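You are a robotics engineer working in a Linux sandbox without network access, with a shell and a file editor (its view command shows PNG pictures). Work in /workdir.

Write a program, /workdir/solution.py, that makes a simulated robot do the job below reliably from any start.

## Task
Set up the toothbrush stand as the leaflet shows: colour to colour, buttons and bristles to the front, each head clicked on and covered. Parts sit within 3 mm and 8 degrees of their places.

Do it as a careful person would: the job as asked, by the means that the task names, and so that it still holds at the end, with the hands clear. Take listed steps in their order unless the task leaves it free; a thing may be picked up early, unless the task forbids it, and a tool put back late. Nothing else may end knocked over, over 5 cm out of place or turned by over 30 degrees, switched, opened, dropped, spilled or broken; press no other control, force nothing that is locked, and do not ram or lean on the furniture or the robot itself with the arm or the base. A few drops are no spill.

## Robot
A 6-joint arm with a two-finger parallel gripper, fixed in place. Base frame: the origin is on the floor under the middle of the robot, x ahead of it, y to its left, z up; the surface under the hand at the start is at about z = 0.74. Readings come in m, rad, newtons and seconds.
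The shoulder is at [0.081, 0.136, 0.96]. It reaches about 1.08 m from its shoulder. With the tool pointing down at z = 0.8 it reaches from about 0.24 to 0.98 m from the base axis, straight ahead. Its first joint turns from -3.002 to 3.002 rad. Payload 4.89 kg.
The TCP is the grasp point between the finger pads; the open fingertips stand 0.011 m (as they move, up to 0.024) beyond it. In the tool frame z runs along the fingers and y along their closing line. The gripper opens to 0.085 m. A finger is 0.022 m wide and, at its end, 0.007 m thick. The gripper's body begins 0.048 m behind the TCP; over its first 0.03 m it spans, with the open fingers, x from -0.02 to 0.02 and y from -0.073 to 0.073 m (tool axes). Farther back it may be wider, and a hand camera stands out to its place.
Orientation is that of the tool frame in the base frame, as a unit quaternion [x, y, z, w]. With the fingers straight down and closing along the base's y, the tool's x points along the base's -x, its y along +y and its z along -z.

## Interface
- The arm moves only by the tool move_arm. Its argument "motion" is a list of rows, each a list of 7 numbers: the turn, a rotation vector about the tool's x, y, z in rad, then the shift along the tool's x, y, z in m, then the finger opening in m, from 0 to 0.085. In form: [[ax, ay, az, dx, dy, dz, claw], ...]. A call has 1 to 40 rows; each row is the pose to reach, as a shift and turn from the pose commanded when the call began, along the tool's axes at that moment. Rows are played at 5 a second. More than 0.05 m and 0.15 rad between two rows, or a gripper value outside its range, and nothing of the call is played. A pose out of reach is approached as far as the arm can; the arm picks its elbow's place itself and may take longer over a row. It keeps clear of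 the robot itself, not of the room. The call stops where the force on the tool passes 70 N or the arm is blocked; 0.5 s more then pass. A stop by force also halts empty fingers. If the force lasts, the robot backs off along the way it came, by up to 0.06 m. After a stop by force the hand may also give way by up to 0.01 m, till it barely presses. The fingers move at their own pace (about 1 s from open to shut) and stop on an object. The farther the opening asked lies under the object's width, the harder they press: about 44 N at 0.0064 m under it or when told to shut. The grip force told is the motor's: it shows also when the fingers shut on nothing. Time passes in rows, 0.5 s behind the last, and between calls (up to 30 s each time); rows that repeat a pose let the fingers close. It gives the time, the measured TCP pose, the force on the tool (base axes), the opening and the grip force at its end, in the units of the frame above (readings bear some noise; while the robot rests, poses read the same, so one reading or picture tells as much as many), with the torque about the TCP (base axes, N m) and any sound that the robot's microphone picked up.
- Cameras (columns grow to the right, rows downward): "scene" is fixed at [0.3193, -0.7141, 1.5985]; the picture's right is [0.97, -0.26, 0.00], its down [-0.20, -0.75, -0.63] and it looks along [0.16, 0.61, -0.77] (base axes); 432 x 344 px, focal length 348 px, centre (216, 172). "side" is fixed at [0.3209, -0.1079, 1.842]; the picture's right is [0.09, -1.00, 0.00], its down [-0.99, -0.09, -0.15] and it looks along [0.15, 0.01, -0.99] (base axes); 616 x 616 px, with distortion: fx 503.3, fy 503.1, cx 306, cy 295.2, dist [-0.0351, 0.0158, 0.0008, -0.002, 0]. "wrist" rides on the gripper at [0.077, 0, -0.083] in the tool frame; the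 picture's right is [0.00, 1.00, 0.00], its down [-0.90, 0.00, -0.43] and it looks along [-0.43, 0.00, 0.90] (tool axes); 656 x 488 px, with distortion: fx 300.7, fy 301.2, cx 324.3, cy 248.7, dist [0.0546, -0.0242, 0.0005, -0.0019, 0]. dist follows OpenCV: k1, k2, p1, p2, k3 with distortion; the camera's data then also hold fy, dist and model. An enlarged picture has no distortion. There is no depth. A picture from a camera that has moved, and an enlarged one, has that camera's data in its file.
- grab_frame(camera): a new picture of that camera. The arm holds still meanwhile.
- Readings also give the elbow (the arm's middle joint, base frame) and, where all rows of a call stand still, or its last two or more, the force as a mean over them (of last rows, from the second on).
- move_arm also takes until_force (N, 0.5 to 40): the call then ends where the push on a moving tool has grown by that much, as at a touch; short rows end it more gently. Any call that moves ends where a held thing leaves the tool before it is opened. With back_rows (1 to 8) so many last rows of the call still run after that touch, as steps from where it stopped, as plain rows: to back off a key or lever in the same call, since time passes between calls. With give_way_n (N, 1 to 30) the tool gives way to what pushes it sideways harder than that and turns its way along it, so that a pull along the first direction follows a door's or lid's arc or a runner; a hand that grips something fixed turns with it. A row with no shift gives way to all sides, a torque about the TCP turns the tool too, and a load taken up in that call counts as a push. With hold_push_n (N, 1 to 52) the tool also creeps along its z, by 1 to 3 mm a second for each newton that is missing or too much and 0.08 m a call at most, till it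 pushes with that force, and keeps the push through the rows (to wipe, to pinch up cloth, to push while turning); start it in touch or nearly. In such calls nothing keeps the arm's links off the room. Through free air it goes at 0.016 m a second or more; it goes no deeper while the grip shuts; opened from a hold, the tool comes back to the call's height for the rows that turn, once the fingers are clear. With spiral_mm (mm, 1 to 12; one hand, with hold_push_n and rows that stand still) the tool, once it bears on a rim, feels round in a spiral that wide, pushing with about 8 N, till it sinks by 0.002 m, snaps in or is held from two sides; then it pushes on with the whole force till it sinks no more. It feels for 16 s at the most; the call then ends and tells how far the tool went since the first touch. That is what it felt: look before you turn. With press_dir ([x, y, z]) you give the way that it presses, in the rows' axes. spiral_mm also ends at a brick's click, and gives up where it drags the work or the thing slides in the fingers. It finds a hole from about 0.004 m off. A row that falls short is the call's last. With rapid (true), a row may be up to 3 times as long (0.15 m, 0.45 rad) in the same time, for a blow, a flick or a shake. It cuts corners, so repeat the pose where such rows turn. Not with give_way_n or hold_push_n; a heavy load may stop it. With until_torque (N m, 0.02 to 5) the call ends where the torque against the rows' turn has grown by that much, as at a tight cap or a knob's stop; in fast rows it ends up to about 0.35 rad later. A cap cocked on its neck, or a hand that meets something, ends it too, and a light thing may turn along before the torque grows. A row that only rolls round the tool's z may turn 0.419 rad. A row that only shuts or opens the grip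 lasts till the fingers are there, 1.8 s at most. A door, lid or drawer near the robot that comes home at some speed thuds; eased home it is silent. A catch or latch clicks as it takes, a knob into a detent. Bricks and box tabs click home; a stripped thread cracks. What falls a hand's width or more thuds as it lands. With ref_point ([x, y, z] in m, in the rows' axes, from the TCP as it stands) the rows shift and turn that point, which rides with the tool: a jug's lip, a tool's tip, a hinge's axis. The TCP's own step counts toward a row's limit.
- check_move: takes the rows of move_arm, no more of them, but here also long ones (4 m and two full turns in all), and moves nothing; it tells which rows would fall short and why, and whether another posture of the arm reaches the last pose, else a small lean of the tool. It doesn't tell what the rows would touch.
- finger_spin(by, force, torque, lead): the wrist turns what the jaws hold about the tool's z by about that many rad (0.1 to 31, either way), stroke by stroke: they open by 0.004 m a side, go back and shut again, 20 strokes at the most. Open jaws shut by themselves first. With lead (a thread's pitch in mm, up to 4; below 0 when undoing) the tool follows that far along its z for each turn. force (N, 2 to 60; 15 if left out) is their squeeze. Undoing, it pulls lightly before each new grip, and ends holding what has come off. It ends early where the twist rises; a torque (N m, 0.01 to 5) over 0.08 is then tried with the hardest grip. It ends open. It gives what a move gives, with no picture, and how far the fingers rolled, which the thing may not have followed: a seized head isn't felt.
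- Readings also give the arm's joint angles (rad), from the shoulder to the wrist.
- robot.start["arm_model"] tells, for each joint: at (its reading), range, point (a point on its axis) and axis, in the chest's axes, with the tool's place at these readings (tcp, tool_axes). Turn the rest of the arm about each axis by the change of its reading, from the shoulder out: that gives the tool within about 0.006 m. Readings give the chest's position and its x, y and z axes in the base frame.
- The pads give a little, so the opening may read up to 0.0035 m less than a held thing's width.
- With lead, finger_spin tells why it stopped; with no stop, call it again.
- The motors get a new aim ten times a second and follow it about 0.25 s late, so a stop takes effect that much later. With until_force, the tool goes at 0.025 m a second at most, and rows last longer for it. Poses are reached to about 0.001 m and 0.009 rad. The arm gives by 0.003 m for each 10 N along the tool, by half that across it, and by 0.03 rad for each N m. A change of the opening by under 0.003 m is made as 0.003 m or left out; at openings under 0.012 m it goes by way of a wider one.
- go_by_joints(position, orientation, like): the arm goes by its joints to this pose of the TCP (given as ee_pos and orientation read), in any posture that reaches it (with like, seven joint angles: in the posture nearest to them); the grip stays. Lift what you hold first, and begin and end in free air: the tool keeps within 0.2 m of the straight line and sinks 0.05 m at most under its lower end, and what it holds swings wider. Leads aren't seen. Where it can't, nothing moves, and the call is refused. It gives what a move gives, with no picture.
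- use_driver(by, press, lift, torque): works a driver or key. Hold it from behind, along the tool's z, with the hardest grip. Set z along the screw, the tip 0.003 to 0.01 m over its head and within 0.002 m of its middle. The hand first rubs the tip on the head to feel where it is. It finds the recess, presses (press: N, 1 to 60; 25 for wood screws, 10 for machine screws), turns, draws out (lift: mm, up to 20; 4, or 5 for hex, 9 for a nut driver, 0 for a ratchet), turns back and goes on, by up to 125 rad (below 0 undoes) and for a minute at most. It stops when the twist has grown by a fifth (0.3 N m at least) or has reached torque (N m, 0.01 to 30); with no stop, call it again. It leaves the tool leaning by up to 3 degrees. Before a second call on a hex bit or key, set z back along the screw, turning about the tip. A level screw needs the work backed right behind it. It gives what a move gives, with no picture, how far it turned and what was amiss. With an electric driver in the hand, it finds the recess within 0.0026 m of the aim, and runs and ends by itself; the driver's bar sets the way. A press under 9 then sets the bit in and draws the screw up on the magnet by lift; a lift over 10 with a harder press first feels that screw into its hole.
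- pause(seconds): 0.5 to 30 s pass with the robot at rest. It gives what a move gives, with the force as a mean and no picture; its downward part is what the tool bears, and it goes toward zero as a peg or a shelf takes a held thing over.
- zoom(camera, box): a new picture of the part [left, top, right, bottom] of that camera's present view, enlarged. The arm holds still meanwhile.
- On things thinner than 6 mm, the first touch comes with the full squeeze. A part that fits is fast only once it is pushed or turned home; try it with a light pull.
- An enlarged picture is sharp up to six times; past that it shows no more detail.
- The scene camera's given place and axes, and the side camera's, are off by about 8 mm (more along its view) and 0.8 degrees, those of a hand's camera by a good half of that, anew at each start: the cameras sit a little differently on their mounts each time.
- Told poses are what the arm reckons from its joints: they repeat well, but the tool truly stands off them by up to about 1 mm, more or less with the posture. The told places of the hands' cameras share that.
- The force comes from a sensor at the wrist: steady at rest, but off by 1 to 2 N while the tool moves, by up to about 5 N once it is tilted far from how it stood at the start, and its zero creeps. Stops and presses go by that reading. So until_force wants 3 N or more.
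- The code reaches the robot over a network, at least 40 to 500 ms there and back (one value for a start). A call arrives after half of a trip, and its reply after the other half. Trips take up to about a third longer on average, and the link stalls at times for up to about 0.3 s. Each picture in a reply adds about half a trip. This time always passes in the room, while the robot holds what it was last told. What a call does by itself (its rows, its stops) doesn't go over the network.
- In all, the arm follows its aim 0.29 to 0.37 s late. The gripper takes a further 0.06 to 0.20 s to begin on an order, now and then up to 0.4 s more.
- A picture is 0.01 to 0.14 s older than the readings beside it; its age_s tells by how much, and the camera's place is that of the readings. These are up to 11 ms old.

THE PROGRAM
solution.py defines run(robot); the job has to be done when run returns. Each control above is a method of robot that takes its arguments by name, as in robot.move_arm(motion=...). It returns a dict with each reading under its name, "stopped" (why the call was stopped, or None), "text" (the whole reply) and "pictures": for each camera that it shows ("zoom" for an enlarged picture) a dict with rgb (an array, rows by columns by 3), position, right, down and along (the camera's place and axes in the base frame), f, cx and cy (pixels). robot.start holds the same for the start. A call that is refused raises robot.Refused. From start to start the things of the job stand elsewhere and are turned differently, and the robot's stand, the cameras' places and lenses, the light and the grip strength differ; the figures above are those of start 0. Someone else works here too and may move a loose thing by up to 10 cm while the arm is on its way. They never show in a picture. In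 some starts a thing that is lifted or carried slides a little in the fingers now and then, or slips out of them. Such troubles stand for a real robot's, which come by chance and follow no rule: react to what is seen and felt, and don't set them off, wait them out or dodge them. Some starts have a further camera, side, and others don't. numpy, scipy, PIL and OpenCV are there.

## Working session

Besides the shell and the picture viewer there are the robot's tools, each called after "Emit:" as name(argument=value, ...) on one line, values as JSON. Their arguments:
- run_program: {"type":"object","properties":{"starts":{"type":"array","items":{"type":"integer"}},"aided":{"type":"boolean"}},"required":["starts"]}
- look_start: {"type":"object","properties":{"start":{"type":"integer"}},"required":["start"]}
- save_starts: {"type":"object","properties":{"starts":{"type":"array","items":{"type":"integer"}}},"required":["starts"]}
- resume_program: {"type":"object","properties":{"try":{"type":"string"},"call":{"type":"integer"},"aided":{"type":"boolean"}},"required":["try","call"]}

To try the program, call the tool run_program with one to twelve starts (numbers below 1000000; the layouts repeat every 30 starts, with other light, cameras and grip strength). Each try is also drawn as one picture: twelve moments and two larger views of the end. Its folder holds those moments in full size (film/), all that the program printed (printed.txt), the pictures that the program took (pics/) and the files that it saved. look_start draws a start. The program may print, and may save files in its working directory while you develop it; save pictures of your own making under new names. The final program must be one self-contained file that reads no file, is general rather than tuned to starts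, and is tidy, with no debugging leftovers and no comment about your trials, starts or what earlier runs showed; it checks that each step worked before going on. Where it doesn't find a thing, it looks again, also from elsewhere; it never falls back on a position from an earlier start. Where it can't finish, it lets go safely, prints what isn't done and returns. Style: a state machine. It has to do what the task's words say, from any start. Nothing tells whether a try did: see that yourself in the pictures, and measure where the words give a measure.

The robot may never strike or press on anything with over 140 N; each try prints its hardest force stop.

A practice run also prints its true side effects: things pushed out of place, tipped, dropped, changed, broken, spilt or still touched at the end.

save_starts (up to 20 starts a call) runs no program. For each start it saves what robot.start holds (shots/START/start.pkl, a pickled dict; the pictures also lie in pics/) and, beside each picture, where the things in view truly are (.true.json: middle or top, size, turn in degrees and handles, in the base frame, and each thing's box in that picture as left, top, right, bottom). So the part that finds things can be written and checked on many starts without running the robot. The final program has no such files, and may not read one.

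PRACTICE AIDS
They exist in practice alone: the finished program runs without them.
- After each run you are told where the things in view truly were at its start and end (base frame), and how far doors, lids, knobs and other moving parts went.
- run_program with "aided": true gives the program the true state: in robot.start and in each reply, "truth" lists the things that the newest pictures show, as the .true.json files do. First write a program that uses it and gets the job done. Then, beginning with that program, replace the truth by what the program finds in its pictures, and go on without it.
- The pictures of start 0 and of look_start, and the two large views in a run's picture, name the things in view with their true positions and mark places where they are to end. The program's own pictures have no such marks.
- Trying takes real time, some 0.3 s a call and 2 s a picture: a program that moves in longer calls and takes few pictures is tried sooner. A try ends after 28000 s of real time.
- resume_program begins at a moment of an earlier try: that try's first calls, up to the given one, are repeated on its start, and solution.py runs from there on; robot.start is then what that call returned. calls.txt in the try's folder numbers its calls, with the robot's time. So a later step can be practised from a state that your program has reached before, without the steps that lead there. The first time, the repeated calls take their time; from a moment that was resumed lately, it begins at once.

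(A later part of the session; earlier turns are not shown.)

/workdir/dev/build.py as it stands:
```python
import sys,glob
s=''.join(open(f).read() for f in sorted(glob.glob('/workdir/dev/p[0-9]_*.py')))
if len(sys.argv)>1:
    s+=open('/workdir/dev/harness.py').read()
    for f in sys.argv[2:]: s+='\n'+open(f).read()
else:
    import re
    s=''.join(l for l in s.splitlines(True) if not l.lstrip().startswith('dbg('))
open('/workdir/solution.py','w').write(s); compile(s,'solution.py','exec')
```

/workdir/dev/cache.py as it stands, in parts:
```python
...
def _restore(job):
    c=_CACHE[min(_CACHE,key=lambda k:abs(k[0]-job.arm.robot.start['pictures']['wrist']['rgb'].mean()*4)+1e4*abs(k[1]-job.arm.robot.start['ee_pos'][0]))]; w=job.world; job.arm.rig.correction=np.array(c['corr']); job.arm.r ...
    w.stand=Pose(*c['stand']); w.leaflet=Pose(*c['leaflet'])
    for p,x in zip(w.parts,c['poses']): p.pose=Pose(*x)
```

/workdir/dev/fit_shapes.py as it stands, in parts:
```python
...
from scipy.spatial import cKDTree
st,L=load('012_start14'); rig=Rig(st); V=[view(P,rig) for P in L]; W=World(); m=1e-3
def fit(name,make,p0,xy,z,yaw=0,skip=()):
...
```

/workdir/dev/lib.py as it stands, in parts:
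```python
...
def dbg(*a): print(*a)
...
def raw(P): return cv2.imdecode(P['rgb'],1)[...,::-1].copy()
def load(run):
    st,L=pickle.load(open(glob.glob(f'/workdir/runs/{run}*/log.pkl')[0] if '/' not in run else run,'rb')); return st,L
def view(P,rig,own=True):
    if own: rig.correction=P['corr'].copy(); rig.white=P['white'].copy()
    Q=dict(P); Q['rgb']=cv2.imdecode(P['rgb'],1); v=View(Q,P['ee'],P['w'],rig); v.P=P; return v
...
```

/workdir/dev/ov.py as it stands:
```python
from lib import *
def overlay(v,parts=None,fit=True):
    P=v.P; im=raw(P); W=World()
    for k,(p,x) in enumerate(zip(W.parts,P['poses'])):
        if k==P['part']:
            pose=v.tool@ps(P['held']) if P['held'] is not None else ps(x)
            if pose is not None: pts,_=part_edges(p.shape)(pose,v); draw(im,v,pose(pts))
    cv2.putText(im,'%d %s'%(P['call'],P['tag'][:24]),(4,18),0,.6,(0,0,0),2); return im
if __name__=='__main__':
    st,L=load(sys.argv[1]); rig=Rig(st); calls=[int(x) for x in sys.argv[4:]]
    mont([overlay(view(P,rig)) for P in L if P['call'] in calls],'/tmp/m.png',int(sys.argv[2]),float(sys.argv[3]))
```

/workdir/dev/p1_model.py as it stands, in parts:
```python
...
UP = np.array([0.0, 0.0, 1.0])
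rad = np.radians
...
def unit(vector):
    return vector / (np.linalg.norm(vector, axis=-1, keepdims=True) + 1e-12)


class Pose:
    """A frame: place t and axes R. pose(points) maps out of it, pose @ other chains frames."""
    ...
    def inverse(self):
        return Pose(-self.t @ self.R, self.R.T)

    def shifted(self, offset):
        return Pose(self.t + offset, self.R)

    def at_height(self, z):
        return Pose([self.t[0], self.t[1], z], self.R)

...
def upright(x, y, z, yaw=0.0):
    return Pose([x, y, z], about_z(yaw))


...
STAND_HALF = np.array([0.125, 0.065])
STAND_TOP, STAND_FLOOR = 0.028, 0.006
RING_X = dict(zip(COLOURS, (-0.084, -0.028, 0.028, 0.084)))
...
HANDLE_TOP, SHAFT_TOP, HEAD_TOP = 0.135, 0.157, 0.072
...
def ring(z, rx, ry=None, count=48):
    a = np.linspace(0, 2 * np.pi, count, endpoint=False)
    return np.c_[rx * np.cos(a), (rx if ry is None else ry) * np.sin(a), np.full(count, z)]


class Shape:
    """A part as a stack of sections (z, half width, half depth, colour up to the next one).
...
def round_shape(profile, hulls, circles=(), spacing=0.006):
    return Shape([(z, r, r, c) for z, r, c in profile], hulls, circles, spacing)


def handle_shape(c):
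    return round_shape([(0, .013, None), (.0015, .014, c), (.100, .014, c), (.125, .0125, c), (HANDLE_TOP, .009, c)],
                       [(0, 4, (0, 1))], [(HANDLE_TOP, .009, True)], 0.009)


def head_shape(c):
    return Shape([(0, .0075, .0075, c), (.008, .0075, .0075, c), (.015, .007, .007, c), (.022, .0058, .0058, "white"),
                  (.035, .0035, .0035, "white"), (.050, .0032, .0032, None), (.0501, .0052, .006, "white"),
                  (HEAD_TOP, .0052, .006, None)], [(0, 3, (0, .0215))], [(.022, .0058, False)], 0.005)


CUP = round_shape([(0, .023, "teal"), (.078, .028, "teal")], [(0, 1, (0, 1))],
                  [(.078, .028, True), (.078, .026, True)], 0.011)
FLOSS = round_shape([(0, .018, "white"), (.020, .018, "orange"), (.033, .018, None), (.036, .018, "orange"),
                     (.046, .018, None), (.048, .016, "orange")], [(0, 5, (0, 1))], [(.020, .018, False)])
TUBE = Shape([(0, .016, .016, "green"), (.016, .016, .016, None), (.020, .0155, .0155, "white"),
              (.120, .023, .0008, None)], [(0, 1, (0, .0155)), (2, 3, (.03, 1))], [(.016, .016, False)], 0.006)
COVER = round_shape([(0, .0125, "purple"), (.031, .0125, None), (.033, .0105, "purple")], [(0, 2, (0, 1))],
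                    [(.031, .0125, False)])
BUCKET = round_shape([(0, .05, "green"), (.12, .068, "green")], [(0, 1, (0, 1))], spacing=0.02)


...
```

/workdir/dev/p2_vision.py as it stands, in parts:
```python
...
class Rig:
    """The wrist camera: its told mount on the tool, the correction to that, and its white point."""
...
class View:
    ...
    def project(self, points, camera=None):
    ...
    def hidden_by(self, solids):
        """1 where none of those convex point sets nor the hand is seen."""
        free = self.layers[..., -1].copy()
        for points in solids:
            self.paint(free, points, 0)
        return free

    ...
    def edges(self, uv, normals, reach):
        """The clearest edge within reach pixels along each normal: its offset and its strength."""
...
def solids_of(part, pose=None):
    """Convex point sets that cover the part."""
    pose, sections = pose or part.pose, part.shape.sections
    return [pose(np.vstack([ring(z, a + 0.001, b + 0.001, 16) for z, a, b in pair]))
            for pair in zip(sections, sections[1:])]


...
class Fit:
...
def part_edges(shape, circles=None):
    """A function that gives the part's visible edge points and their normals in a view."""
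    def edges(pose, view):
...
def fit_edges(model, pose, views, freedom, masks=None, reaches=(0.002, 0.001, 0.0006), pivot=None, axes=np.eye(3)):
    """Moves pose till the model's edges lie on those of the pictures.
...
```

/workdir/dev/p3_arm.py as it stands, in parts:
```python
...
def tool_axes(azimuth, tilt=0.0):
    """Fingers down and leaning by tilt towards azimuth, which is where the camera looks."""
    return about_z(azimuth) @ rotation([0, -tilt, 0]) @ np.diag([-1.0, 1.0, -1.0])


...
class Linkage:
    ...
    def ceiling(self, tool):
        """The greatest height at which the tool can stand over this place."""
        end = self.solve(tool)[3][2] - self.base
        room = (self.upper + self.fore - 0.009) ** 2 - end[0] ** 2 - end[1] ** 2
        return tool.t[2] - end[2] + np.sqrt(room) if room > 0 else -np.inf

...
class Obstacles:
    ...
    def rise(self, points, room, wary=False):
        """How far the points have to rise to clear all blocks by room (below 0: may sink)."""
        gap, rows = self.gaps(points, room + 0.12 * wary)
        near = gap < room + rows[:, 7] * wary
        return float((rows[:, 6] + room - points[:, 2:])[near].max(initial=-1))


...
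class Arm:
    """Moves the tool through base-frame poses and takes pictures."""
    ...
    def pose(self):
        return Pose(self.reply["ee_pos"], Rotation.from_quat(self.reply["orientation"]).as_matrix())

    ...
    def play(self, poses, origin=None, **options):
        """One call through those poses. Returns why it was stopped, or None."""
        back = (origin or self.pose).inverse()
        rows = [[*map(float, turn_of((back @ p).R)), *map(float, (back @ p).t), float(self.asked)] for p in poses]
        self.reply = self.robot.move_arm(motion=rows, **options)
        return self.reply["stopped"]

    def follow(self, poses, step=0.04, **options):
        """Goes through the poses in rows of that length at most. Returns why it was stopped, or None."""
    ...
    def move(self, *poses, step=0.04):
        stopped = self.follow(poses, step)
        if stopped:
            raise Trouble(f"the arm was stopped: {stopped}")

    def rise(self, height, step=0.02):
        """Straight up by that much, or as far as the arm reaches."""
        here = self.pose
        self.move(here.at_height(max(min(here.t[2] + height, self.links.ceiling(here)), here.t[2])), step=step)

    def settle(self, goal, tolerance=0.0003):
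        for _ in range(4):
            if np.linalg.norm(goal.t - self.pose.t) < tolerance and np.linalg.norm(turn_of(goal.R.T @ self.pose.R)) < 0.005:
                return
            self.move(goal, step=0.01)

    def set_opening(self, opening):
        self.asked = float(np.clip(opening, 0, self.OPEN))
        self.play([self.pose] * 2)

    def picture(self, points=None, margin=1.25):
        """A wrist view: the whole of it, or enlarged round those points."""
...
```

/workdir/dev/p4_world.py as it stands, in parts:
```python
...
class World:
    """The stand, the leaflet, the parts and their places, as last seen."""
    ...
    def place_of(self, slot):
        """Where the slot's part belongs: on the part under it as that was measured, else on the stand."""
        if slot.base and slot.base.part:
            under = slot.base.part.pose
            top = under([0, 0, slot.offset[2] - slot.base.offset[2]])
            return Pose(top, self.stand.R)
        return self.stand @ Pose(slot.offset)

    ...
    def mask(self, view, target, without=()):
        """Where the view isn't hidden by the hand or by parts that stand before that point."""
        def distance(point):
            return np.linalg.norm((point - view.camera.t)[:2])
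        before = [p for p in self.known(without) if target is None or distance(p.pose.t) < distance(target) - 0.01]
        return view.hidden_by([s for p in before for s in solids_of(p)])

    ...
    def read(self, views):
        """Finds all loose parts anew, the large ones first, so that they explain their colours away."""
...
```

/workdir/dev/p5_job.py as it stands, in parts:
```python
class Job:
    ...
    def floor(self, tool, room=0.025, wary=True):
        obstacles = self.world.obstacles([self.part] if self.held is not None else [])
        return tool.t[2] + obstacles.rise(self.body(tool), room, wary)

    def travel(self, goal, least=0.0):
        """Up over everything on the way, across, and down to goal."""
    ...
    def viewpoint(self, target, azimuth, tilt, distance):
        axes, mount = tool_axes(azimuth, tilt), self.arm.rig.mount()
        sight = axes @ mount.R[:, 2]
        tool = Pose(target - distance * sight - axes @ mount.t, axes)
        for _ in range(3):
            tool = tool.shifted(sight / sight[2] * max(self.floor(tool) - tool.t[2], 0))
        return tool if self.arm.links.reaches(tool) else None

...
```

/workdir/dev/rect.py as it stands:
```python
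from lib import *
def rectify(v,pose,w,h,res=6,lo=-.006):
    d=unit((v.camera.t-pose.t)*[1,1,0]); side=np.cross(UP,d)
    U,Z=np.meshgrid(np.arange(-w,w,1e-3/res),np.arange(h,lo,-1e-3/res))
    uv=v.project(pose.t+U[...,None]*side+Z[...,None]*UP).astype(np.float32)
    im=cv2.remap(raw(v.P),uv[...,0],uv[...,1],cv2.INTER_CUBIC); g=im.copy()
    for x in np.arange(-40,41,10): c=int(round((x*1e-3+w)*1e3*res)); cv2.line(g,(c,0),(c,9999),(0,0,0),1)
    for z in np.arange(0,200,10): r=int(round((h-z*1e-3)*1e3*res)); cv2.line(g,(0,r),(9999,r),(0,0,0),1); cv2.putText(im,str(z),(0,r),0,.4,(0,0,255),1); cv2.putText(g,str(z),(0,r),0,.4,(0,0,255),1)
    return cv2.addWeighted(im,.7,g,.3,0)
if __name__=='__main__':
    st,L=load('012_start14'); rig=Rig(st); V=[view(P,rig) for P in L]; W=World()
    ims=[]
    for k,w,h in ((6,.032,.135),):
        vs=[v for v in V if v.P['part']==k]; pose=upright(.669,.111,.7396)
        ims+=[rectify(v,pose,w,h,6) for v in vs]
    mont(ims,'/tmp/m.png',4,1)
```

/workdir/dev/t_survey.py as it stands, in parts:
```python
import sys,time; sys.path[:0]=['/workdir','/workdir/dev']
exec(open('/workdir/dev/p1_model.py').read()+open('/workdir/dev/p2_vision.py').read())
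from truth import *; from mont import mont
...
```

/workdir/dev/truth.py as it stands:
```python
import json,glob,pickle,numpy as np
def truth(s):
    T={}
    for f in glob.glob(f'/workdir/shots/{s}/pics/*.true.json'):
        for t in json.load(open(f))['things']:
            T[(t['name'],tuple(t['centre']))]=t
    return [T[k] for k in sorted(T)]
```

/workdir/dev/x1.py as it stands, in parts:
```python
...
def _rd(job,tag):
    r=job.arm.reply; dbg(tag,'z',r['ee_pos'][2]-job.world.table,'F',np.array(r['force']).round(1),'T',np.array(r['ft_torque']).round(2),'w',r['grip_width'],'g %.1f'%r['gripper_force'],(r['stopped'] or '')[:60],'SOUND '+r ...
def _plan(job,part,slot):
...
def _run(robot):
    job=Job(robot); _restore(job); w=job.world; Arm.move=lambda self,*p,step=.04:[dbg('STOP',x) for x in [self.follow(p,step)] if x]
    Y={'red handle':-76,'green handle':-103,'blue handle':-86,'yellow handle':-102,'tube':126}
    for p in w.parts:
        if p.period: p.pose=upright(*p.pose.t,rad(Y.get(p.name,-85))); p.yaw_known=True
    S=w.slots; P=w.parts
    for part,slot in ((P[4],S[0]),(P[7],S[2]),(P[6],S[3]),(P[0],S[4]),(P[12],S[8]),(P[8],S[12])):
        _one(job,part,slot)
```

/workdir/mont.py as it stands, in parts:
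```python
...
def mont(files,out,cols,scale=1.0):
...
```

View /tmp/m.png

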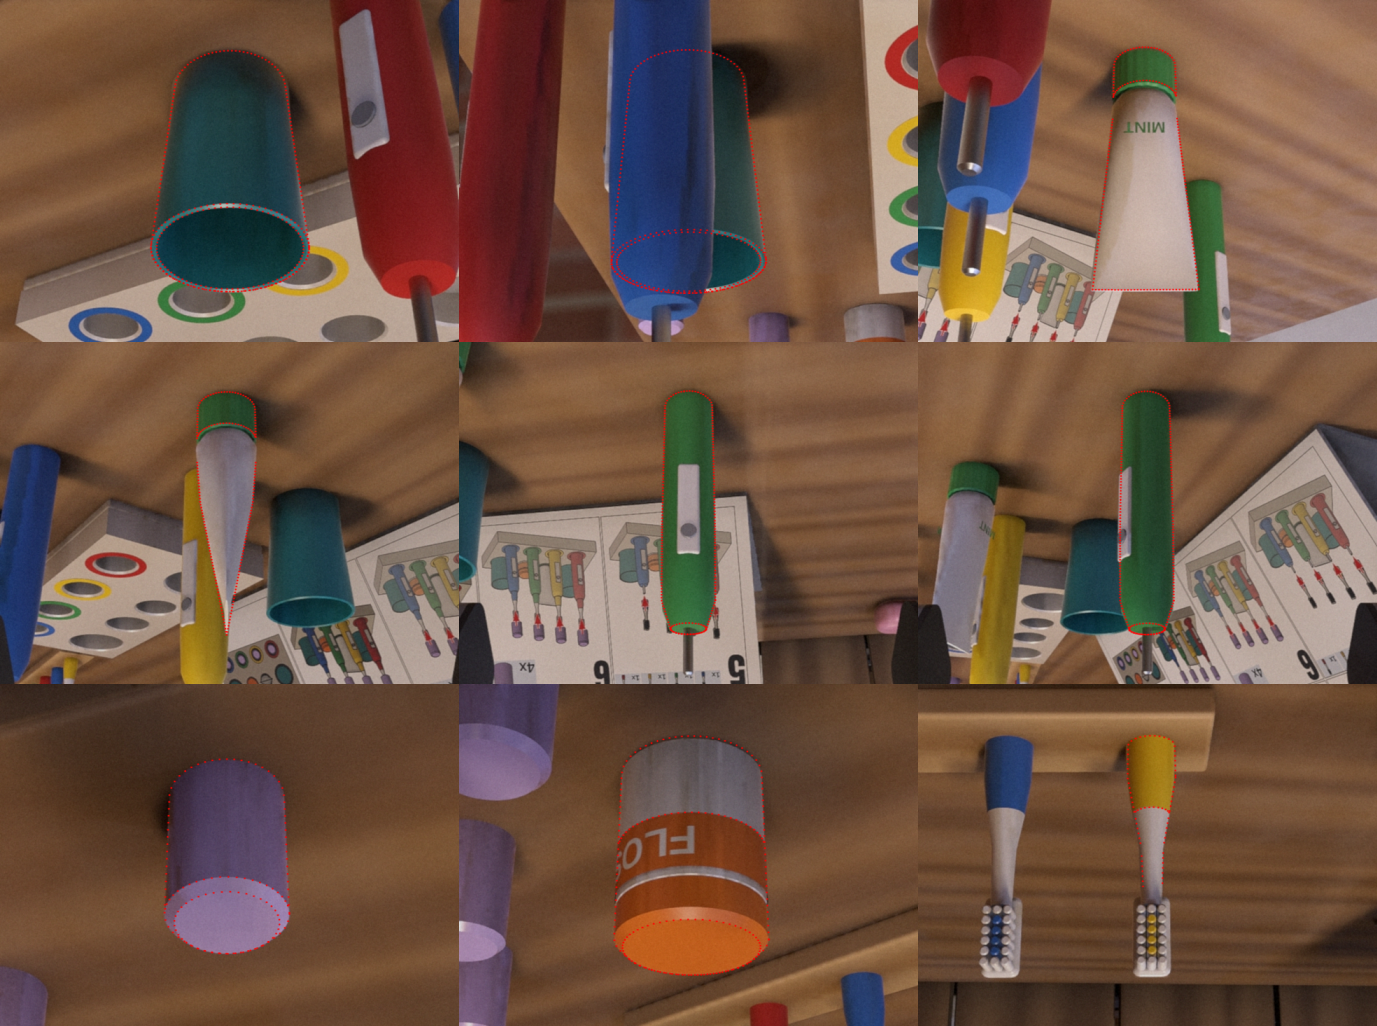

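```bash
cd /workdir/dev && python3 - <<'EOF'
from lib import *
st,L=load('012_start14'); rig=Rig(st); V=[view(P,rig) for P in L]; W=World()
def prof(v,c,zs,rf):
    d=unit((v.camera.t-c)*[1,1,0]); side=np.cross(UP,d); out=[]
    for z in zs:
        r=rf(z); e=[]
        for s in (-1,1):
            p=c+np.array([[0,0,z+k*.0004] for k in range(-2,3)])+s*r*side; uv=v.project(p); du=v.project(p+s*side*1e-3)-uv; sc=np.linalg.norm(du,axis=1)
            o,stg=v.edges(uv,du/sc[:,None],1.5*sc[0]); e.append(r*1e3+np.median(o/sc))
        out.append('%d:%.1f'%(z*1e3+.5,np.mean(e)))
    print(' '.join(out))
for v in [v for v in V if W.parts[v.P['part']].kind=='handle']:
    prof(v,np.array([.7556,.2198,.7396]),np.r_[np.arange(.01,.1,.01),np.arange(.1,.136,.003)],lambda z:np.interp(z,[0,.1,.122,.135],[.014,.014,.0127,.009]))
for v in [v for v in V if W.parts[v.P['part']].kind=='head'][:3]:
    prof(v,np.array([.785,-.3468,.7496]),np.arange(.001,.048,.003),lambda z:np.interp(z,[0,.012,.022,.034,.05],[.0075,.0071,.0056,.0037,.0031]))
vs=[v for v in V if W.parts[v.P['part']].kind=='tube']
prof(vs[0],np.array([.670,.1106,.7396]),np.r_[np.arange(.004,.12,.006)],lambda z:np.interp(z,[0,.025,.06,.12],[.0157,.0157,.018,.023]))
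prof(vs[1],np.array([.670,.1106,.7396]),np.r_[np.arange(.004,.12,.006)],lambda z:np.interp(z,[0,.025,.06,.12],[.0157,.0157,.013,.0008]))
EOF
```

```text
10:13.7 20:13.9 30:13.6 40:13.7 50:13.7 60:14.0 70:13.9 80:13.8 90:13.7 100:14.2 103:14.3 106:14.8 109:13.7 112:13.3 115:13.0 118:13.1 121:13.0 124:12.7 127:12.2 130:10.8 133:10.0 136:9.0
10:13.8 20:13.6 30:13.7 40:13.7 50:14.2 60:14.3 70:14.2 80:14.2 90:14.1 100:14.0 103:13.8 106:13.5 109:13.4 112:13.3 115:13.2 118:13.0 121:12.8 124:12.6 127:11.8 130:10.6 133:9.7 136:8.8
10:13.8 20:13.4 30:13.8 40:13.7 50:14.1 60:14.3 70:14.3 80:14.5 90:13.5 100:14.4 103:13.6 106:13.5 109:13.3 112:13.2 115:13.0 118:12.9 121:12.7 124:12.6 127:12.1 130:11.0 133:9.8 136:8.8
1:7.5 4:7.5 7:7.3 10:7.2 13:7.0 16:6.6 19:6.1 22:5.7 25:4.9 28:4.2 31:3.7 34:3.6 37:3.2 40:2.9 43:2.7 46:3.2
1:7.5 4:7.5 7:7.4 10:7.2 13:7.0 16:6.6 19:6.2 22:5.7 25:5.3 28:4.8 31:4.2 34:3.7 37:3.6 40:3.5 43:4.0 46:3.7
1:7.6 4:7.5 7:7.4 10:7.1 13:6.9 16:6.6 19:6.2 22:5.7 25:5.3 28:4.7 31:4.2 34:3.7 37:3.5 40:3.5 43:3.4 46:3.7
4:15.2 10:15.3 16:15.4 22:15.7 28:15.6 34:16.3 40:16.6 46:17.0 52:17.5 58:17.2 64:18.3 70:19.0 76:19.6 82:19.6 88:20.3 94:20.9 100:21.9 106:22.4 112:22.9 118:23.0
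4:16.0 10:15.9 16:16.0 22:15.4 28:15.9 34:15.4 40:14.9 46:14.3 52:13.8 58:13.3 64:12.2 70:11.1 76:9.9 82:8.7 88:7.6 94:6.3 100:5.0 106:3.5 112:2.1 118:0.8
```

```bash
cd /workdir
python3 - <<'EOF'
s=open('dev/p1_model.py').read()
s=s.replace("STAND_TOP, STAND_FLOOR = 0.028, 0.006","STAND_TOP, STAND_FLOOR = 0.028, 0.008")
a=s.index("def handle_shape(c):"); b=s.index("BUCKET =")
s=s[:a]+'''def handle_shape(c):
    return round_shape([(0, .0137, c), (.045, .0137, c), (.060, .0141, c), (.096, .0141, c), (.1245, .0126, c),
                        (HANDLE_TOP, .009, c)], [(0, 1, (0, .044)), (1, 5, (.055, 1))], [(HANDLE_TOP, .009, True)], 0.009)


def head_shape(c):
    return Shape([(0, .0075, .0075, c), (.006, .0075, .0075, c), (.013, .007, .007, c), (.022, .0057, .0057, "white"),
                  (.034, .0037, .0037, "white"), (.050, .0032, .0032, None), (.0501, .0052, .0066, "white"),
                  (HEAD_TOP, .0052, .0066, None)], [(0, 3, (0, .0215))], [(.022, .0057, False)], 0.005)


CUP = round_shape([(0, .0228, "teal"), (.078, .0278, "teal")], [(0, 1, (0, 1))],
                  [(.078, .0278, True), (.078, .0258, True)], 0.011)
FLOSS = round_shape([(0, .018, "white"), (.0216, .018, "orange"), (.033, .018, None), (.037, .018, "orange"),
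                     (.046, .018, None), (.048, .016, "orange")], [(0, 5, (0, 1))], [(.0216, .018, False)])
TUBE = Shape([(0, .0158, .0158, "green"), (.020, .0158, .0158, None), (.026, .0158, .0158, "white"),
              (.060, .018, .0131, "white"), (.120, .023, .0006, None)], [(0, 1, (0, .019)), (2, 4, (.03, 1))],
             [(.020, .0158, False)], 0.006)
COVER = round_shape([(0, .0125, "purple"), (.031, .0125, None), (.033, .0105, "purple")], [(0, 2, (0, 1))],
                    [(.031, .0125, False)])
'''+s[b:]
open('dev/p1_model.py','w').write(s)
EOF
cat > dev/x3.py <<'EOF'
def _rd(job,tag):
    r=job.arm.reply; t=r['text'].lower(); dbg(tag,'F',np.array(r['force']).round(1),'w',r['grip_width'],'g %.0f'%r['gripper_force'],(r['stopped'] or '')[:40],'SOUND '+t[max(0,t.find('click')-60):][:120] if 'click' in t else '')
def _take(job,part,h,wd,sq,turn):
    arm,w=job.arm,job.world; job.part=part
    pick=lambda: Pose(part.pose([0,0,h]),tool_axes(part.pose.yaw+rad(turn)))
    arm.asked=wd+.01; p=pick(); job.travel(p.at_height(min(job.floor(p,wary=False)+.01,arm.links.ceiling(p))))
    v=arm.picture(np.vstack(solids_of(part)))
    f=fit_edges(part_edges(part.shape),part.pose,[v],[.004,.004,0,0,0,0],[w.mask(v,part.pose.t,[part])],reaches=(.005,.002,.001,.0006))
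    dbg('fit',f.pose.t,f.share,f.count); part.pose=f.pose
    p=pick(); arm.move(p.at_height(arm.pose.t[2])); arm.follow([p],0.01,until_force=5); arm.settle(p); arm.set_opening(wd-sq); _rd(job,'shut')
    job.held=arm.pose.inverse()@part.pose; arm.rise(.04)
def _inhand(job,v):
    part,arm=job.part,job.arm
    f=fit_edges(part_edges(part.shape),arm.pose@job.held,[v],[.002,.002,.0005,.02,.02,0],axes=arm.pose.R)
    dbg('inhand',(job.held.inverse()@arm.pose.inverse()@f.pose).t*1000,np.degrees(f.pose.lean),f.share,f.count); job.held=arm.pose.inverse()@f.pose
def _run(robot):
    job=Job(robot); _restore(job); w=job.world; arm=job.arm; S=w.slots; P=w.parts
    Y={'red handle':-76,'green handle':-103,'blue handle':-86,'yellow handle':-102,'tube':126}
    for p in w.parts:
        if p.period: p.pose=upright(*p.pose.t,rad(Y.get(p.name,-85))); p.yaw_known=True
    def over(place,gap): 
        t=(place@job.held.inverse()); return t.shifted([0,0,gap])
    hd=P[0]; _take(job,hd,.114,.028,.005,60); place=w.place_of(S[4])
    job.travel(over(place,.03)); _inhand(job,arm.picture(np.vstack([arm.pose(s) for s in solids_of(hd,job.held)])))
    arm.settle(over(place,.024)); arm.follow([over(place,-.004)],.002,until_force=4); _rd(job,'handle in %.1f'%((arm.pose@job.held).t[2]*1e3-place.t[2]*1e3))
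    hd.pose=place; job.held=None; arm.set_opening(.04); arm.rise(.07)
    v=arm.picture(np.vstack(solids_of(hd))); f=fit_edges(part_edges(hd.shape),place,[v],[.001,.001,0,.005,.005,0]); dbg('after',(f.pose([0,0,.135])-place([0,0,.135]))*1e3,f.share); hd.pose=f.pose; hd.slot=S[4]; S[4].part=hd
    he=P[12]; _take(job,he,.068,.0105,.0105,90); arm.move(arm.pose.shifted([-.03,0,0])); arm.picture(he.pose(ring(0,.03)))
    place=w.place_of(S[8]); job.travel(over(place,.042))
    v=arm.picture(np.vstack([arm.pose(s) for s in solids_of(he,job.held)][:4]+[place(ring(-.03,.02))])); _inhand(job,v)
    f=fit_edges(part_edges(hd.shape),hd.pose,[v],[.001,.001,0,.005,.005,0],[v.hidden_by([arm.pose(s) for s in solids_of(he,job.held)])]); dbg('handle top',(f.pose([0,0,.135])-place.t)*1e3,f.share,f.count)
    place=Pose(f.pose([0,0,.135]),place.R); arm.settle(over(place,.025))
    for z in list(range(22,-14,-1)):
        arm.play([over(place,z*1e-3)]*3); _rd(job,'z %d is %.1f'%(z,((arm.pose@job.held).t-place.t)[2]*1e3))
        if z in (17,8): arm.picture(place(ring(0.01,.025)))
        if arm.reply['force'][2]>45: break
    arm.picture(place(ring(0.01,.025)))
    for z in range(-4,6,2):
        arm.play([over(place,z*1e-3)]*3); _rd(job,'up %d is %.1f'%(z,((arm.pose@job.held).t-place.t)[2]*1e3))
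        if arm.reply['force'][2]<-4: break
    arm.move(over(place,0)); job.held=None; he.pose=place; he.slot=S[8]; S[8].part=he; arm.set_opening(.022); arm.rise(.05); arm.picture(np.vstack(solids_of(he)))
    co=min(P[8:12],key=lambda p:p.pose.t[0]); _take(job,co,.029,.025,.004,0); place=Pose(place([0,0,.041]),job.held.R@np.eye(3)); place=upright(*place.t,0)
    job.travel(over(place,.05)); v=arm.picture(np.vstack([arm.pose(s) for s in solids_of(co,job.held)]+[place(ring(-.03,.02))])); _inhand(job,v)
    arm.settle(over(place,.034))
    for z in list(range(32,-14,-2)):
        arm.play([over(place,z*1e-3)]*3); _rd(job,'cover z %d is %.1f'%(z,((arm.pose@job.held).t-place.t)[2]*1e3))
        if arm.reply['force'][2]>15: break
    arm.rise(.004); job.held=None; arm.set_opening(.04); arm.rise(.05); job.part=None
    for az in (0,60):
        job.travel(job.viewpoint(place.t,rad(az),rad(45),.2)); arm.picture(place(ring(0,.05)))
EOF
python3 dev/build.py debug dev/cache.py dev/x3.py
```

```text
(no output)
```

Emit:
run_program(starts=[14])

```text
start 14: the program ran to its end; ended at 196 s after 126 calls; force stops 0; side effects: none; picture: runs/013_start14/film.png
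truly, at the start (base frame, m): toothbrush stand middle [0.727, -0.137, 0.754], turned -90.0 degrees; red toothbrush handle middle [0.551, -0.017, 0.818], turned -76.0 degrees; head cover middle [0.545, -0.278, 0.756], turned -106.0 degrees; yellow toothbrush handle middle [0.701, 0.045, 0.818], turned -102.0 degrees; head cover middle [0.597, -0.361, 0.756], turned 134.0 degrees; green toothbrush handle middle [0.755, 0.22, 0.818], turned -103.0 degrees; head cover middle [0.646, -0.433, 0.756], turned -63.0 degrees; blue toothbrush handle middle [0.603, 0.006, 0.818], turned -86.0 degrees; head cover middle [0.698, -0.496, 0.756], turned 153.0 degrees; rinse cup middle [0.775, 0.054, 0.779], turned -177.0 degrees; toothpaste tube middle [0.669, 0.111, 0.8], turned 126.0 degrees; floss pot middle [0.661, -0.363, 0.764], turned 6.0 degrees; rinse cup middle [0.592, -0.094, 0.779], turned 31.0 degrees; red brush head middle [0.792, -0.434, 0.786], turned -85.0 degrees; yellow brush head middle [0.785, -0.346, 0.786], turned -85.0 degrees; green brush head middle [0.796, -0.478, 0.786], turned -85.0 degrees
truly, at the end (base frame, m): toothbrush stand middle [0.727, -0.137, 0.754], turned -90.0 degrees; red toothbrush handle middle [0.69, -0.053, 0.826], turned -90.0 degrees; head cover middle [0.691, -0.054, 0.941], turned -108.0 degrees; yellow toothbrush handle middle [0.701, 0.045, 0.818], turned -102.0 degrees; head cover middle [0.597, -0.361, 0.756], turned 134.0 degrees; green toothbrush handle middle [0.755, 0.22, 0.818], turned -103.0 degrees; head cover middle [0.646, -0.433, 0.756], turned -63.0 degrees; blue toothbrush handle middle [0.603, 0.006, 0.818], turned -86.0 degrees; head cover middle [0.698, -0.496, 0.756], turned 153.0 degrees; rinse cup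 middle [0.775, 0.054, 0.779], turned -177.0 degrees; toothpaste tube middle [0.669, 0.111, 0.8], turned 126.0 degrees; floss pot middle [0.661, -0.363, 0.764], turned 6.0 degrees; rinse cup middle [0.592, -0.094, 0.779], turned 31.0 degrees; red brush head middle [0.69, -0.053, 0.919], turned -90.0 degrees; yellow brush head middle [0.785, -0.346, 0.786], turned -85.0 degrees; green brush head middle [0.796, -0.478, 0.786], turned -85.0 degrees
pictures 14 real 179 s
```

```bash
cd /workdir && cut -c1-200 runs/013_start14/dbg.txt | sed 's/  */ /g'
```

```text
[3] fit [ 0.5516 -0.0174 0.7396] 0.7153 103
[10] shut F [-0.5 -0.2 0.3] w 0.0281 g 27 
[13] inhand [-0.5499 -0.0839 -0.3123] 0.8152 0.6522 90
[18] handle in -0.6 F [-0.5 0. 0.6] w 0.0281 g 28 stopped in row 15: the force on the tool 
[21] after [ 0.1434 -0.4441 -0.0001] 0.7133
[23] fit [ 0.7917 -0.4344 0.7496] 0.9737 37
[26] shut F [-0.1 -0.4 0.2] w 0.0108 g 49 
[31] inhand [-0.7269 -0.1072 -0.0533] 1.2326 0.9268 38
[31] handle top [-0.2231 -0.0876 0. ] 0.7143 85
[36] z 22 is 21.6 F [-0.7 -0.2 0.3] w 0.0108 g 48 
[37] z 21 is 21.5 F [-0.9 -0.2 0.3] w 0.0108 g 48 
[38] z 20 is 19.6 F [-0.6 -0.2 0.1] w 0.0108 g 49 
[39] z 19 is 19.0 F [-0.4 0.1 0.1] w 0.0108 g 49 
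[40] z 18 is 17.8 F [-0.2 -0.2 0.2] w 0.0108 g 49 
[41] z 17 is 16.9 F [-0.4 -0.5 -0.3] w 0.0108 g 48 
[43] z 16 is 16.1 F [ 0. -0.4 0.7] w 0.0108 g 49 
[44] z 15 is 15.7 F [-0.3 -0.6 2.2] w 0.0108 g 49 
[45] z 14 is 15.1 F [-0.8 0.4 5.2] w 0.0108 g 49 
[46] z 13 is 14.3 F [-0.8 -0.1 7.6] w 0.0108 g 48 
[47] z 12 is 13.8 F [-0.6 0.5 9.9] w 0.0108 g 49 
[48] z 11 is 8.4 F [ 0.5 -0.4 5.1] w 0.0108 g 49 
[49] z 10 is 8.3 F [-0.5 0.2 0. ] w 0.0108 g 48 
[50] z 9 is 8.2 F [-0.4 0.5 -0.1] w 0.0108 g 49 
[51] z 8 is 8.2 F [-0.4 -0.1 -0.1] w 0.0108 g 48 
[53] z 7 is 8.1 F [-0.4 -0.3 2.4] w 0.0108 g 49 
[54] z 6 is 8.1 F [-0.5 0. 6.5] w 0.0108 g 49 
[55] z 5 is 7.4 F [ 0. -0.2 11.3] w 0.0108 g 49 
[56] z 4 is 6.8 F [-0.5 0.2 16. ] w 0.0108 g 49 
[57] z 3 is 5.8 F [-1.2 0.8 23.2] w 0.0108 g 49 
[58] z 2 is -0.2 F [ 0.6 -0.1 18. ] w 0.0108 g 49 
[59] z 1 is -0.3 F [ 0.6 -0.2 15.5] w 0.0108 g 49 
[60] z 0 is -0.2 F [-0.4 0.2 15.6] w 0.0108 g 49 
[61] z -1 is -0.2 F [-0.2 0.3 15.7] w 0.0108 g 49 
[62] z -2 is -0.3 F [-1.1 0.7 19.9] w 0.0108 g 50 
[63] z -3 is -0.6 F [-0.9 1.1 25.9] w 0.0108 g 48 
[64] z -4 is -0.7 F [-0.5 0.6 31.7] w 0.0108 g 49 
[65] z -5 is -1.0 F [-0.1 0.6 38.8] w 0.0108 g 49 
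[66] z -6 is -6.5 F [ 0.8 0.1 37.2] w 0.0108 g 49 
[67] z -7 is -7.7 F [ 0.8 0.2 36.4] w 0.0108 g 48 
[68] z -8 is -7.7 F [ 0.6 0.1 36.4] w 0.0108 g 49 
[69] z -9 is -8.7 F [ 0.1 0.3 36.5] w 0.0108 g 49 
[70] z -10 is -9.8 F [ 0.2 0.4 36.4] w 0.0108 g 49 
[71] z -11 is -11.4 F [ 0.6 0.5 36.9] w 0.0108 g 48 
[72] z -12 is -11.4 F [ 0.6 0.4 36.8] w 0.0108 g 48 
[73] z -13 is -11.4 F [ 0.1 0.2 40.5] w 0.0108 g 49 
[75] up -4 is -11.5 F [ 1.4 -0.4 25.5] w 0.0108 g 48 
[76] up -2 is -11.2 F [ 1.7 -0.7 6.1] w 0.0108 g 49 
[77] up 0 is -4.2 F [-0.6 0.1 -1.4] w 0.0108 g 49 
[78] up 2 is 2.3 F [-0.6 0.4 -1.4] w 0.0108 g 49 
[79] up 4 is 4.4 F [-0.4 0.2 -1.4] w 0.0108 g 49 
[85] fit [ 0.5449 -0.2781 0.7396] 0.9773 86
[92] shut F [-0.5 0.1 -0.1] w 0.0252 g 23 
[95] inhand [ 0.367 -0.2041 -0.5732] 0.2755 0.9057 48
[100] cover z 32 is 31.2 F [-0.6 -0.3 0.1] w 0.0252 g 24 
[101] cover z 30 is 30.3 F [-0.8 -0.2 0.5] w 0.0252 g 23 
[102] cover z 28 is 28.5 F [-0.5 0.3 0.2] w 0.0252 g 23 
[103] cover z 26 is 25.2 F [-0.2 -0.3 0. ] w 0.0252 g 23 
[104] cover z 24 is 24.1 F [ 0.1 0.1 -0.1] w 0.0252 g 23 
[105] cover z 22 is 22.2 F [-0.7 0.1 0.2] w 0.0252 g 24 
[106] cover z 20 is 20.3 F [-0.6 0. -0.4] w 0.0252 g 23 
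[107] cover z 18 is 17.3 F [-0.3 0.2 0.1] w 0.0252 g 23 
[108] cover z 16 is 16.7 F [-0.6 0.2 0.2] w 0.0252 g 24 
[109] cover z 14 is 13.7 F [-0.6 -0.5 0.1] w 0.0252 g 23 
[110] cover z 12 is 11.7 F [-0.1 -0.3 0.6] w 0.0252 g 23 
[111] cover z 10 is 10.1 F [-0.6 -0.1 0. ] w 0.0252 g 23 
[112] cover z 8 is 8.0 F [-0.4 0.5 0.2] w 0.0252 g 23 
[113] cover z 6 is 6.1 F [-0.4 -0.4 0.5] w 0.0252 g 23 
[114] cover z 4 is 4.0 F [-0.9 0.3 0. ] w 0.0252 g 23 
[115] cover z 2 is 2.1 F [-0.2 0.1 0.3] w 0.0252 g 23 
[116] cover z 0 is 0.6 F [-0.5 0.1 1.1] w 0.0252 g 23 
[117] cover z -2 is 0.5 F [-0.6 -0.2 6.8] w 0.0252 g 23 
[118] cover z -4 is -0.2 F [-0.3 0. 13.8] w 0.0252 g 23 
[119] cover z -6 is -6.6 F [ 0.7 -0.1 14. ] w 0.0252 g 23 
[120] cover z -8 is -7.0 F [-0.2 -0.7 15.7] w 0.0252 g 23 
```

```bash
cd /workdir && cat > dev/x4.py <<'EOF'
def _run(robot):
    job=Job(robot); arm=job.arm; arm.asked=0
    dbg([k for k in robot.start]); p=arm.pose
    for k in range(1,6):
        arm.play([p.shifted([0,0,-.003-k*.0015])]*3); dbg(arm.reply['text'][:900] if k<3 else arm.reply['text'][-250:])
EOF
cat > dev/x4a.py <<'EOF'
class Job:
    def __init__(self,robot):
        _JOB[0]=self; self.arm=Arm.__new__(Arm); self.arm.robot=robot; self.arm.reply=robot.start
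EOF
python3 dev/build.py debug dev/x4a.py dev/x4.py; cd dev; python3 - <<'EOF'
from lib import *
st,L=load('013_start14'); print([P['call'] for P in L])
mont([raw(P) for P in L if P['call'] in (30,31,42,52,74,83,95,124,126,29)],'/tmp/m.png',3,.7)
EOF
```

```text
[3, 13, 21, 23, 29, 31, 42, 52, 74, 83, 85, 95, 125, 127]
```

Emit:
resume_program(try="013_start14", call=56)

```text
start 14: the program ran to its end; ended at 97 s after 5 calls; force stops 0; side effects: dental red head is still touched; picture: runs/014_start14/film.png
truly, at the start (base frame, m): toothbrush stand middle [0.727, -0.137, 0.754], turned -90.0 degrees; red toothbrush handle middle [0.551, -0.017, 0.818], turned -76.0 degrees; head cover middle [0.545, -0.278, 0.756], turned -106.0 degrees; yellow toothbrush handle middle [0.701, 0.045, 0.818], turned -102.0 degrees; head cover middle [0.597, -0.361, 0.756], turned 134.0 degrees; green toothbrush handle middle [0.755, 0.22, 0.818], turned -103.0 degrees; head cover middle [0.646, -0.433, 0.756], turned -63.0 degrees; blue toothbrush handle middle [0.603, 0.006, 0.818], turned -86.0 degrees; head cover middle [0.698, -0.496, 0.756], turned 153.0 degrees; rinse cup middle [0.775, 0.054, 0.779], turned -177.0 degrees; toothpaste tube middle [0.669, 0.111, 0.8], turned 126.0 degrees; floss pot middle [0.661, -0.363, 0.764], turned 6.0 degrees; rinse cup middle [0.592, -0.094, 0.779], turned 31.0 degrees; red brush head middle [0.792, -0.434, 0.786], turned -85.0 degrees; yellow brush head middle [0.785, -0.346, 0.786], turned -85.0 degrees; green brush head middle [0.796, -0.478, 0.786], turned -85.0 degrees
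truly, at the end (base frame, m): toothbrush stand middle [0.727, -0.137, 0.754], turned -90.0 degrees; red toothbrush handle middle [0.69, -0.054, 0.826], turned -90.0 degrees; head cover middle [0.545, -0.278, 0.756], turned -106.0 degrees; yellow toothbrush handle middle [0.701, 0.045, 0.818], turned -102.0 degrees; head cover middle [0.597, -0.361, 0.756], turned 134.0 degrees; green toothbrush handle middle [0.755, 0.22, 0.818], turned -103.0 degrees; head cover middle [0.646, -0.433, 0.756], turned -63.0 degrees; blue toothbrush handle middle [0.603, 0.006, 0.818], turned -86.0 degrees; head cover middle [0.698, -0.496, 0.756], turned 153.0 degrees; rinse cup middle [0.775, 0.054, 0.779], turned -177.0 degrees; toothpaste tube middle [0.669, 0.111, 0.8], turned 126.0 degrees; floss pot middle [0.661, -0.363, 0.764], turned 6.0 degrees; rinse cup middle [0.592, -0.094, 0.779], turned 31.0 degrees; red brush head middle [0.689, -0.054, 0.919], turned -90.0 degrees; yellow brush head middle [0.785, -0.346, 0.786], turned -85.0 degrees; green brush head middle [0.796, -0.478, 0.786], turned -85.0 degrees
pictures 0 real 68 s
```

View /tmp/m.png

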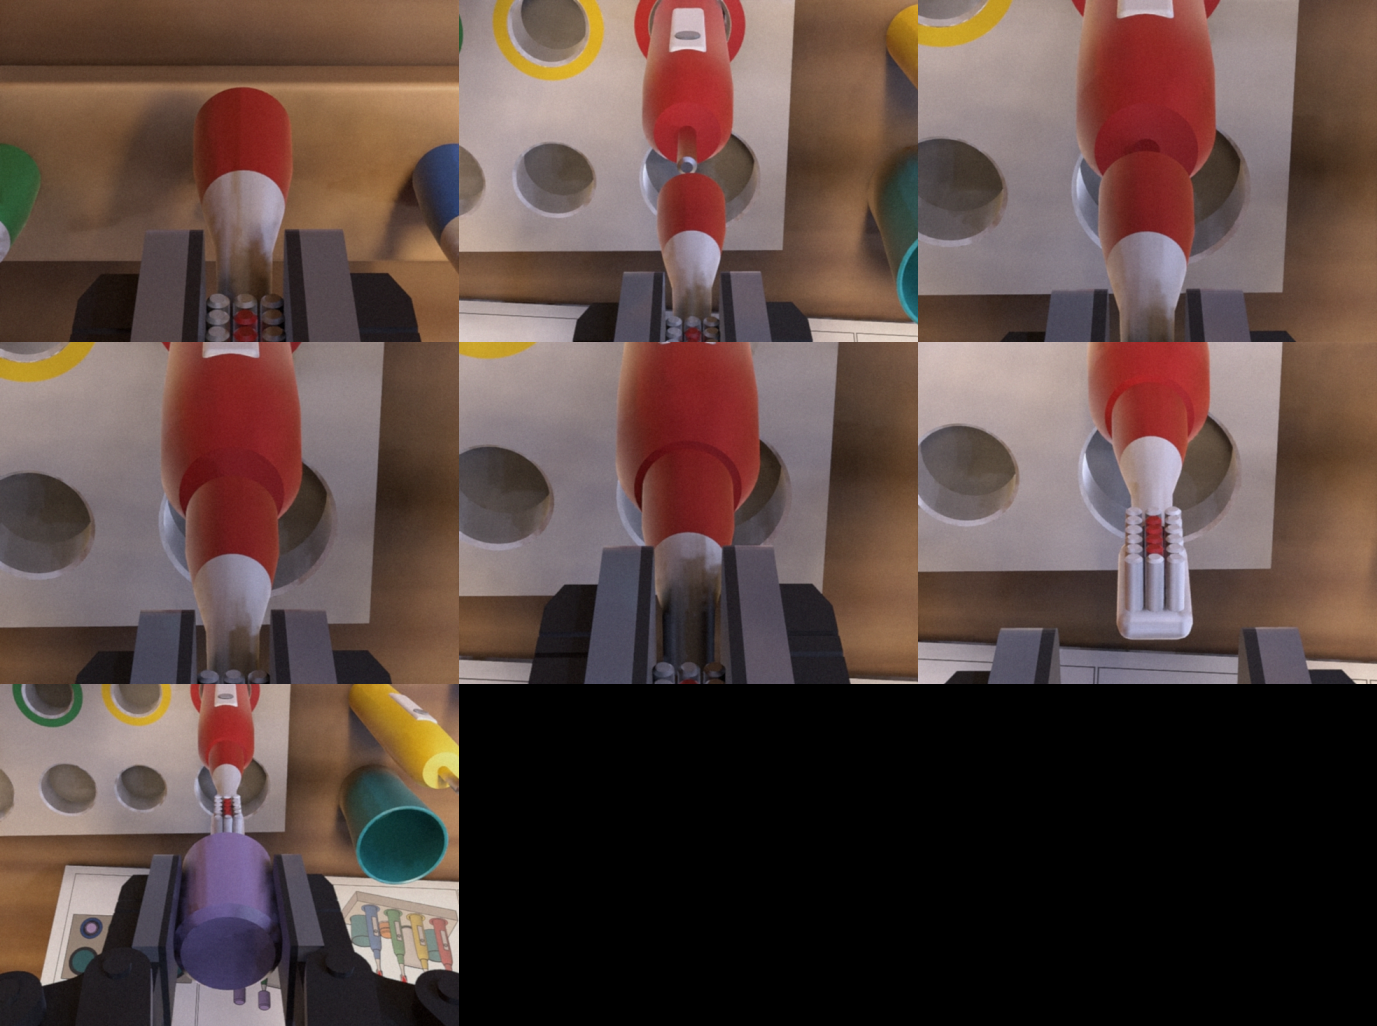

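```bash
cd /workdir && cat runs/014*/dbg.txt
```

```text
[1] ['stopped', 'text', 'clock', 'ee_pos', 'orientation', 'force', 'mean force', 'ft_torque', 'grip_width', 'gripper_force', 'joint angles', 'elbow', "joints allow a turn about the tool's z of", 'chest position', 'chest axes', 'pictures', 'arm_model']
[2] clock: 90.8
ee_pos: [0.6893, -0.0549, 0.9504]
orientation: [0.001, 1.0, -0.003, 0.011]
force: [0.1, 0.6, 19.6]
mean force: [0.04, 0.94, 19.37]
ft_torque: [0.12, 0.01, 0.02]
grip_width: 0.0108
gripper_force: 48.6
joint angles: [-0.302, 0.377, 0.0, 1.628, 2.03, 1.569, -0.3]
elbow: [0.2119, -0.04, 1.3551]
joints allow a turn about the tool's z of: [3.316, -2.618]
chest position: [-0.0003, 0.0001, 0.9601]
chest axes: [[1.0, 0.0, 0.0004], [0.0, 1.0, -0.0001], [-0.0004, 0.0001, 1.0]]
heard: snap
[3] clock: 92.3
ee_pos: [0.6893, -0.0549, 0.9504]
orientation: [0.001, 1.0, -0.003, 0.011]
force: [0.1, 0.6, 19.4]
mean force: [0.14, 0.72, 19.42]
ft_torque: [0.13, 0.04, 0.03]
grip_width: 0.0108
gripper_force: 48.7
joint angles: [-0.302, 0.377, 0.0, 1.628, 2.03, 1.569, -0.3]
elbow: [0.2119, -0.04, 1.3551]
joints allow a turn about the tool's z of: [3.316, -2.618]
chest position: [-0.0003, 0.0001, 0.9601]
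chest axes: [[1.0, 0.0, 0.0004], [0.0, 1.0, -0.0001], [-0.0004, 0.0001, 1.0]]
[4] 02, 0.377, 0.0, 1.63, 2.03, 1.567, -0.3]
elbow: [0.2119, -0.04, 1.3551]
joints allow a turn about the tool's z of: [3.316, -2.618]
chest position: [-0.0003, 0.0002, 0.9601]
chest axes: [[1.0, 0.0, 0.0005], [0.0, 1.0, -0.0001], [-0.0005, 0.0001, 1.0]]
[5] 302, 0.379, 0.0, 1.628, 2.03, 1.569, -0.3]
elbow: [0.2119, -0.04, 1.3551]
joints allow a turn about the tool's z of: [3.316, -2.618]
chest position: [-0.0005, 0.0001, 0.96]
chest axes: [[1.0, 0.0, 0.0006], [0.0, 1.0, -0.0001], [-0.0006, 0.0001, 1.0]]
[6]  0.375, 0.0, 1.635, 2.04, 1.566, -0.302]
elbow: [0.2109, -0.0398, 1.3551]
joints allow a turn about the tool's z of: [3.316, -2.618]
chest position: [-0.0006, 0.0001, 0.96]
chest axes: [[1.0, 0.0, 0.0008], [0.0, 1.0, -0.0001], [-0.0008, 0.0001, 1.0]]
```

```bash
cd /workdir
cd dev && python3 - <<'EOF'
from rect import *
st,L=load('012_start14'); rig=Rig(st); V=[view(P,rig) for P in L]; W=World()
vs=[v for v in V if W.parts[v.P['part']].kind=='handle']
def plane(v,pose,y,w,z0,z1,res=8,side=False):
    U,Z=np.meshgrid(np.arange(-w,w,1e-3/res),np.arange(z1,z0,-1e-3/res)); P=np.dstack([0*U+y,U,Z] if side else [U,0*U+y,Z])
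    uv=v.project(pose(P)).astype(np.float32); im=cv2.remap(raw(v.P),uv[...,0],uv[...,1],cv2.INTER_CUBIC); g=im.copy()
    for x in np.arange(-40,41,5): c=int(round((x*1e-3+w)*1e3*res)); cv2.line(g,(c,0),(c,9999),(0,0,0),1)
    for z in np.arange(0,200,10): r=int(round((z1-z*1e-3)*1e3*res)); cv2.line(g,(0,r),(9999,r),(0,0,0),1); cv2.putText(im,str(z),(0,r),0,.4,(0,0,255),1)
    return cv2.addWeighted(im,.7,g,.3,0)
p=upright(.7556,.2198,.7396,rad(-103))
ims=[plane(v,p,-.015,.02,.04,.11) for v in vs]
ims.append(plane(V[1],upright(.701,.045,.7396,rad(-102)),-.015,.02,.04,.11))
ims.append(plane(V[7],upright(.551,-.017,.7396,rad(-76)),-.015,.02,.04,.11))
mont(ims,'/tmp/m.png',5,1)
EOF
```

```text
(no output)
```

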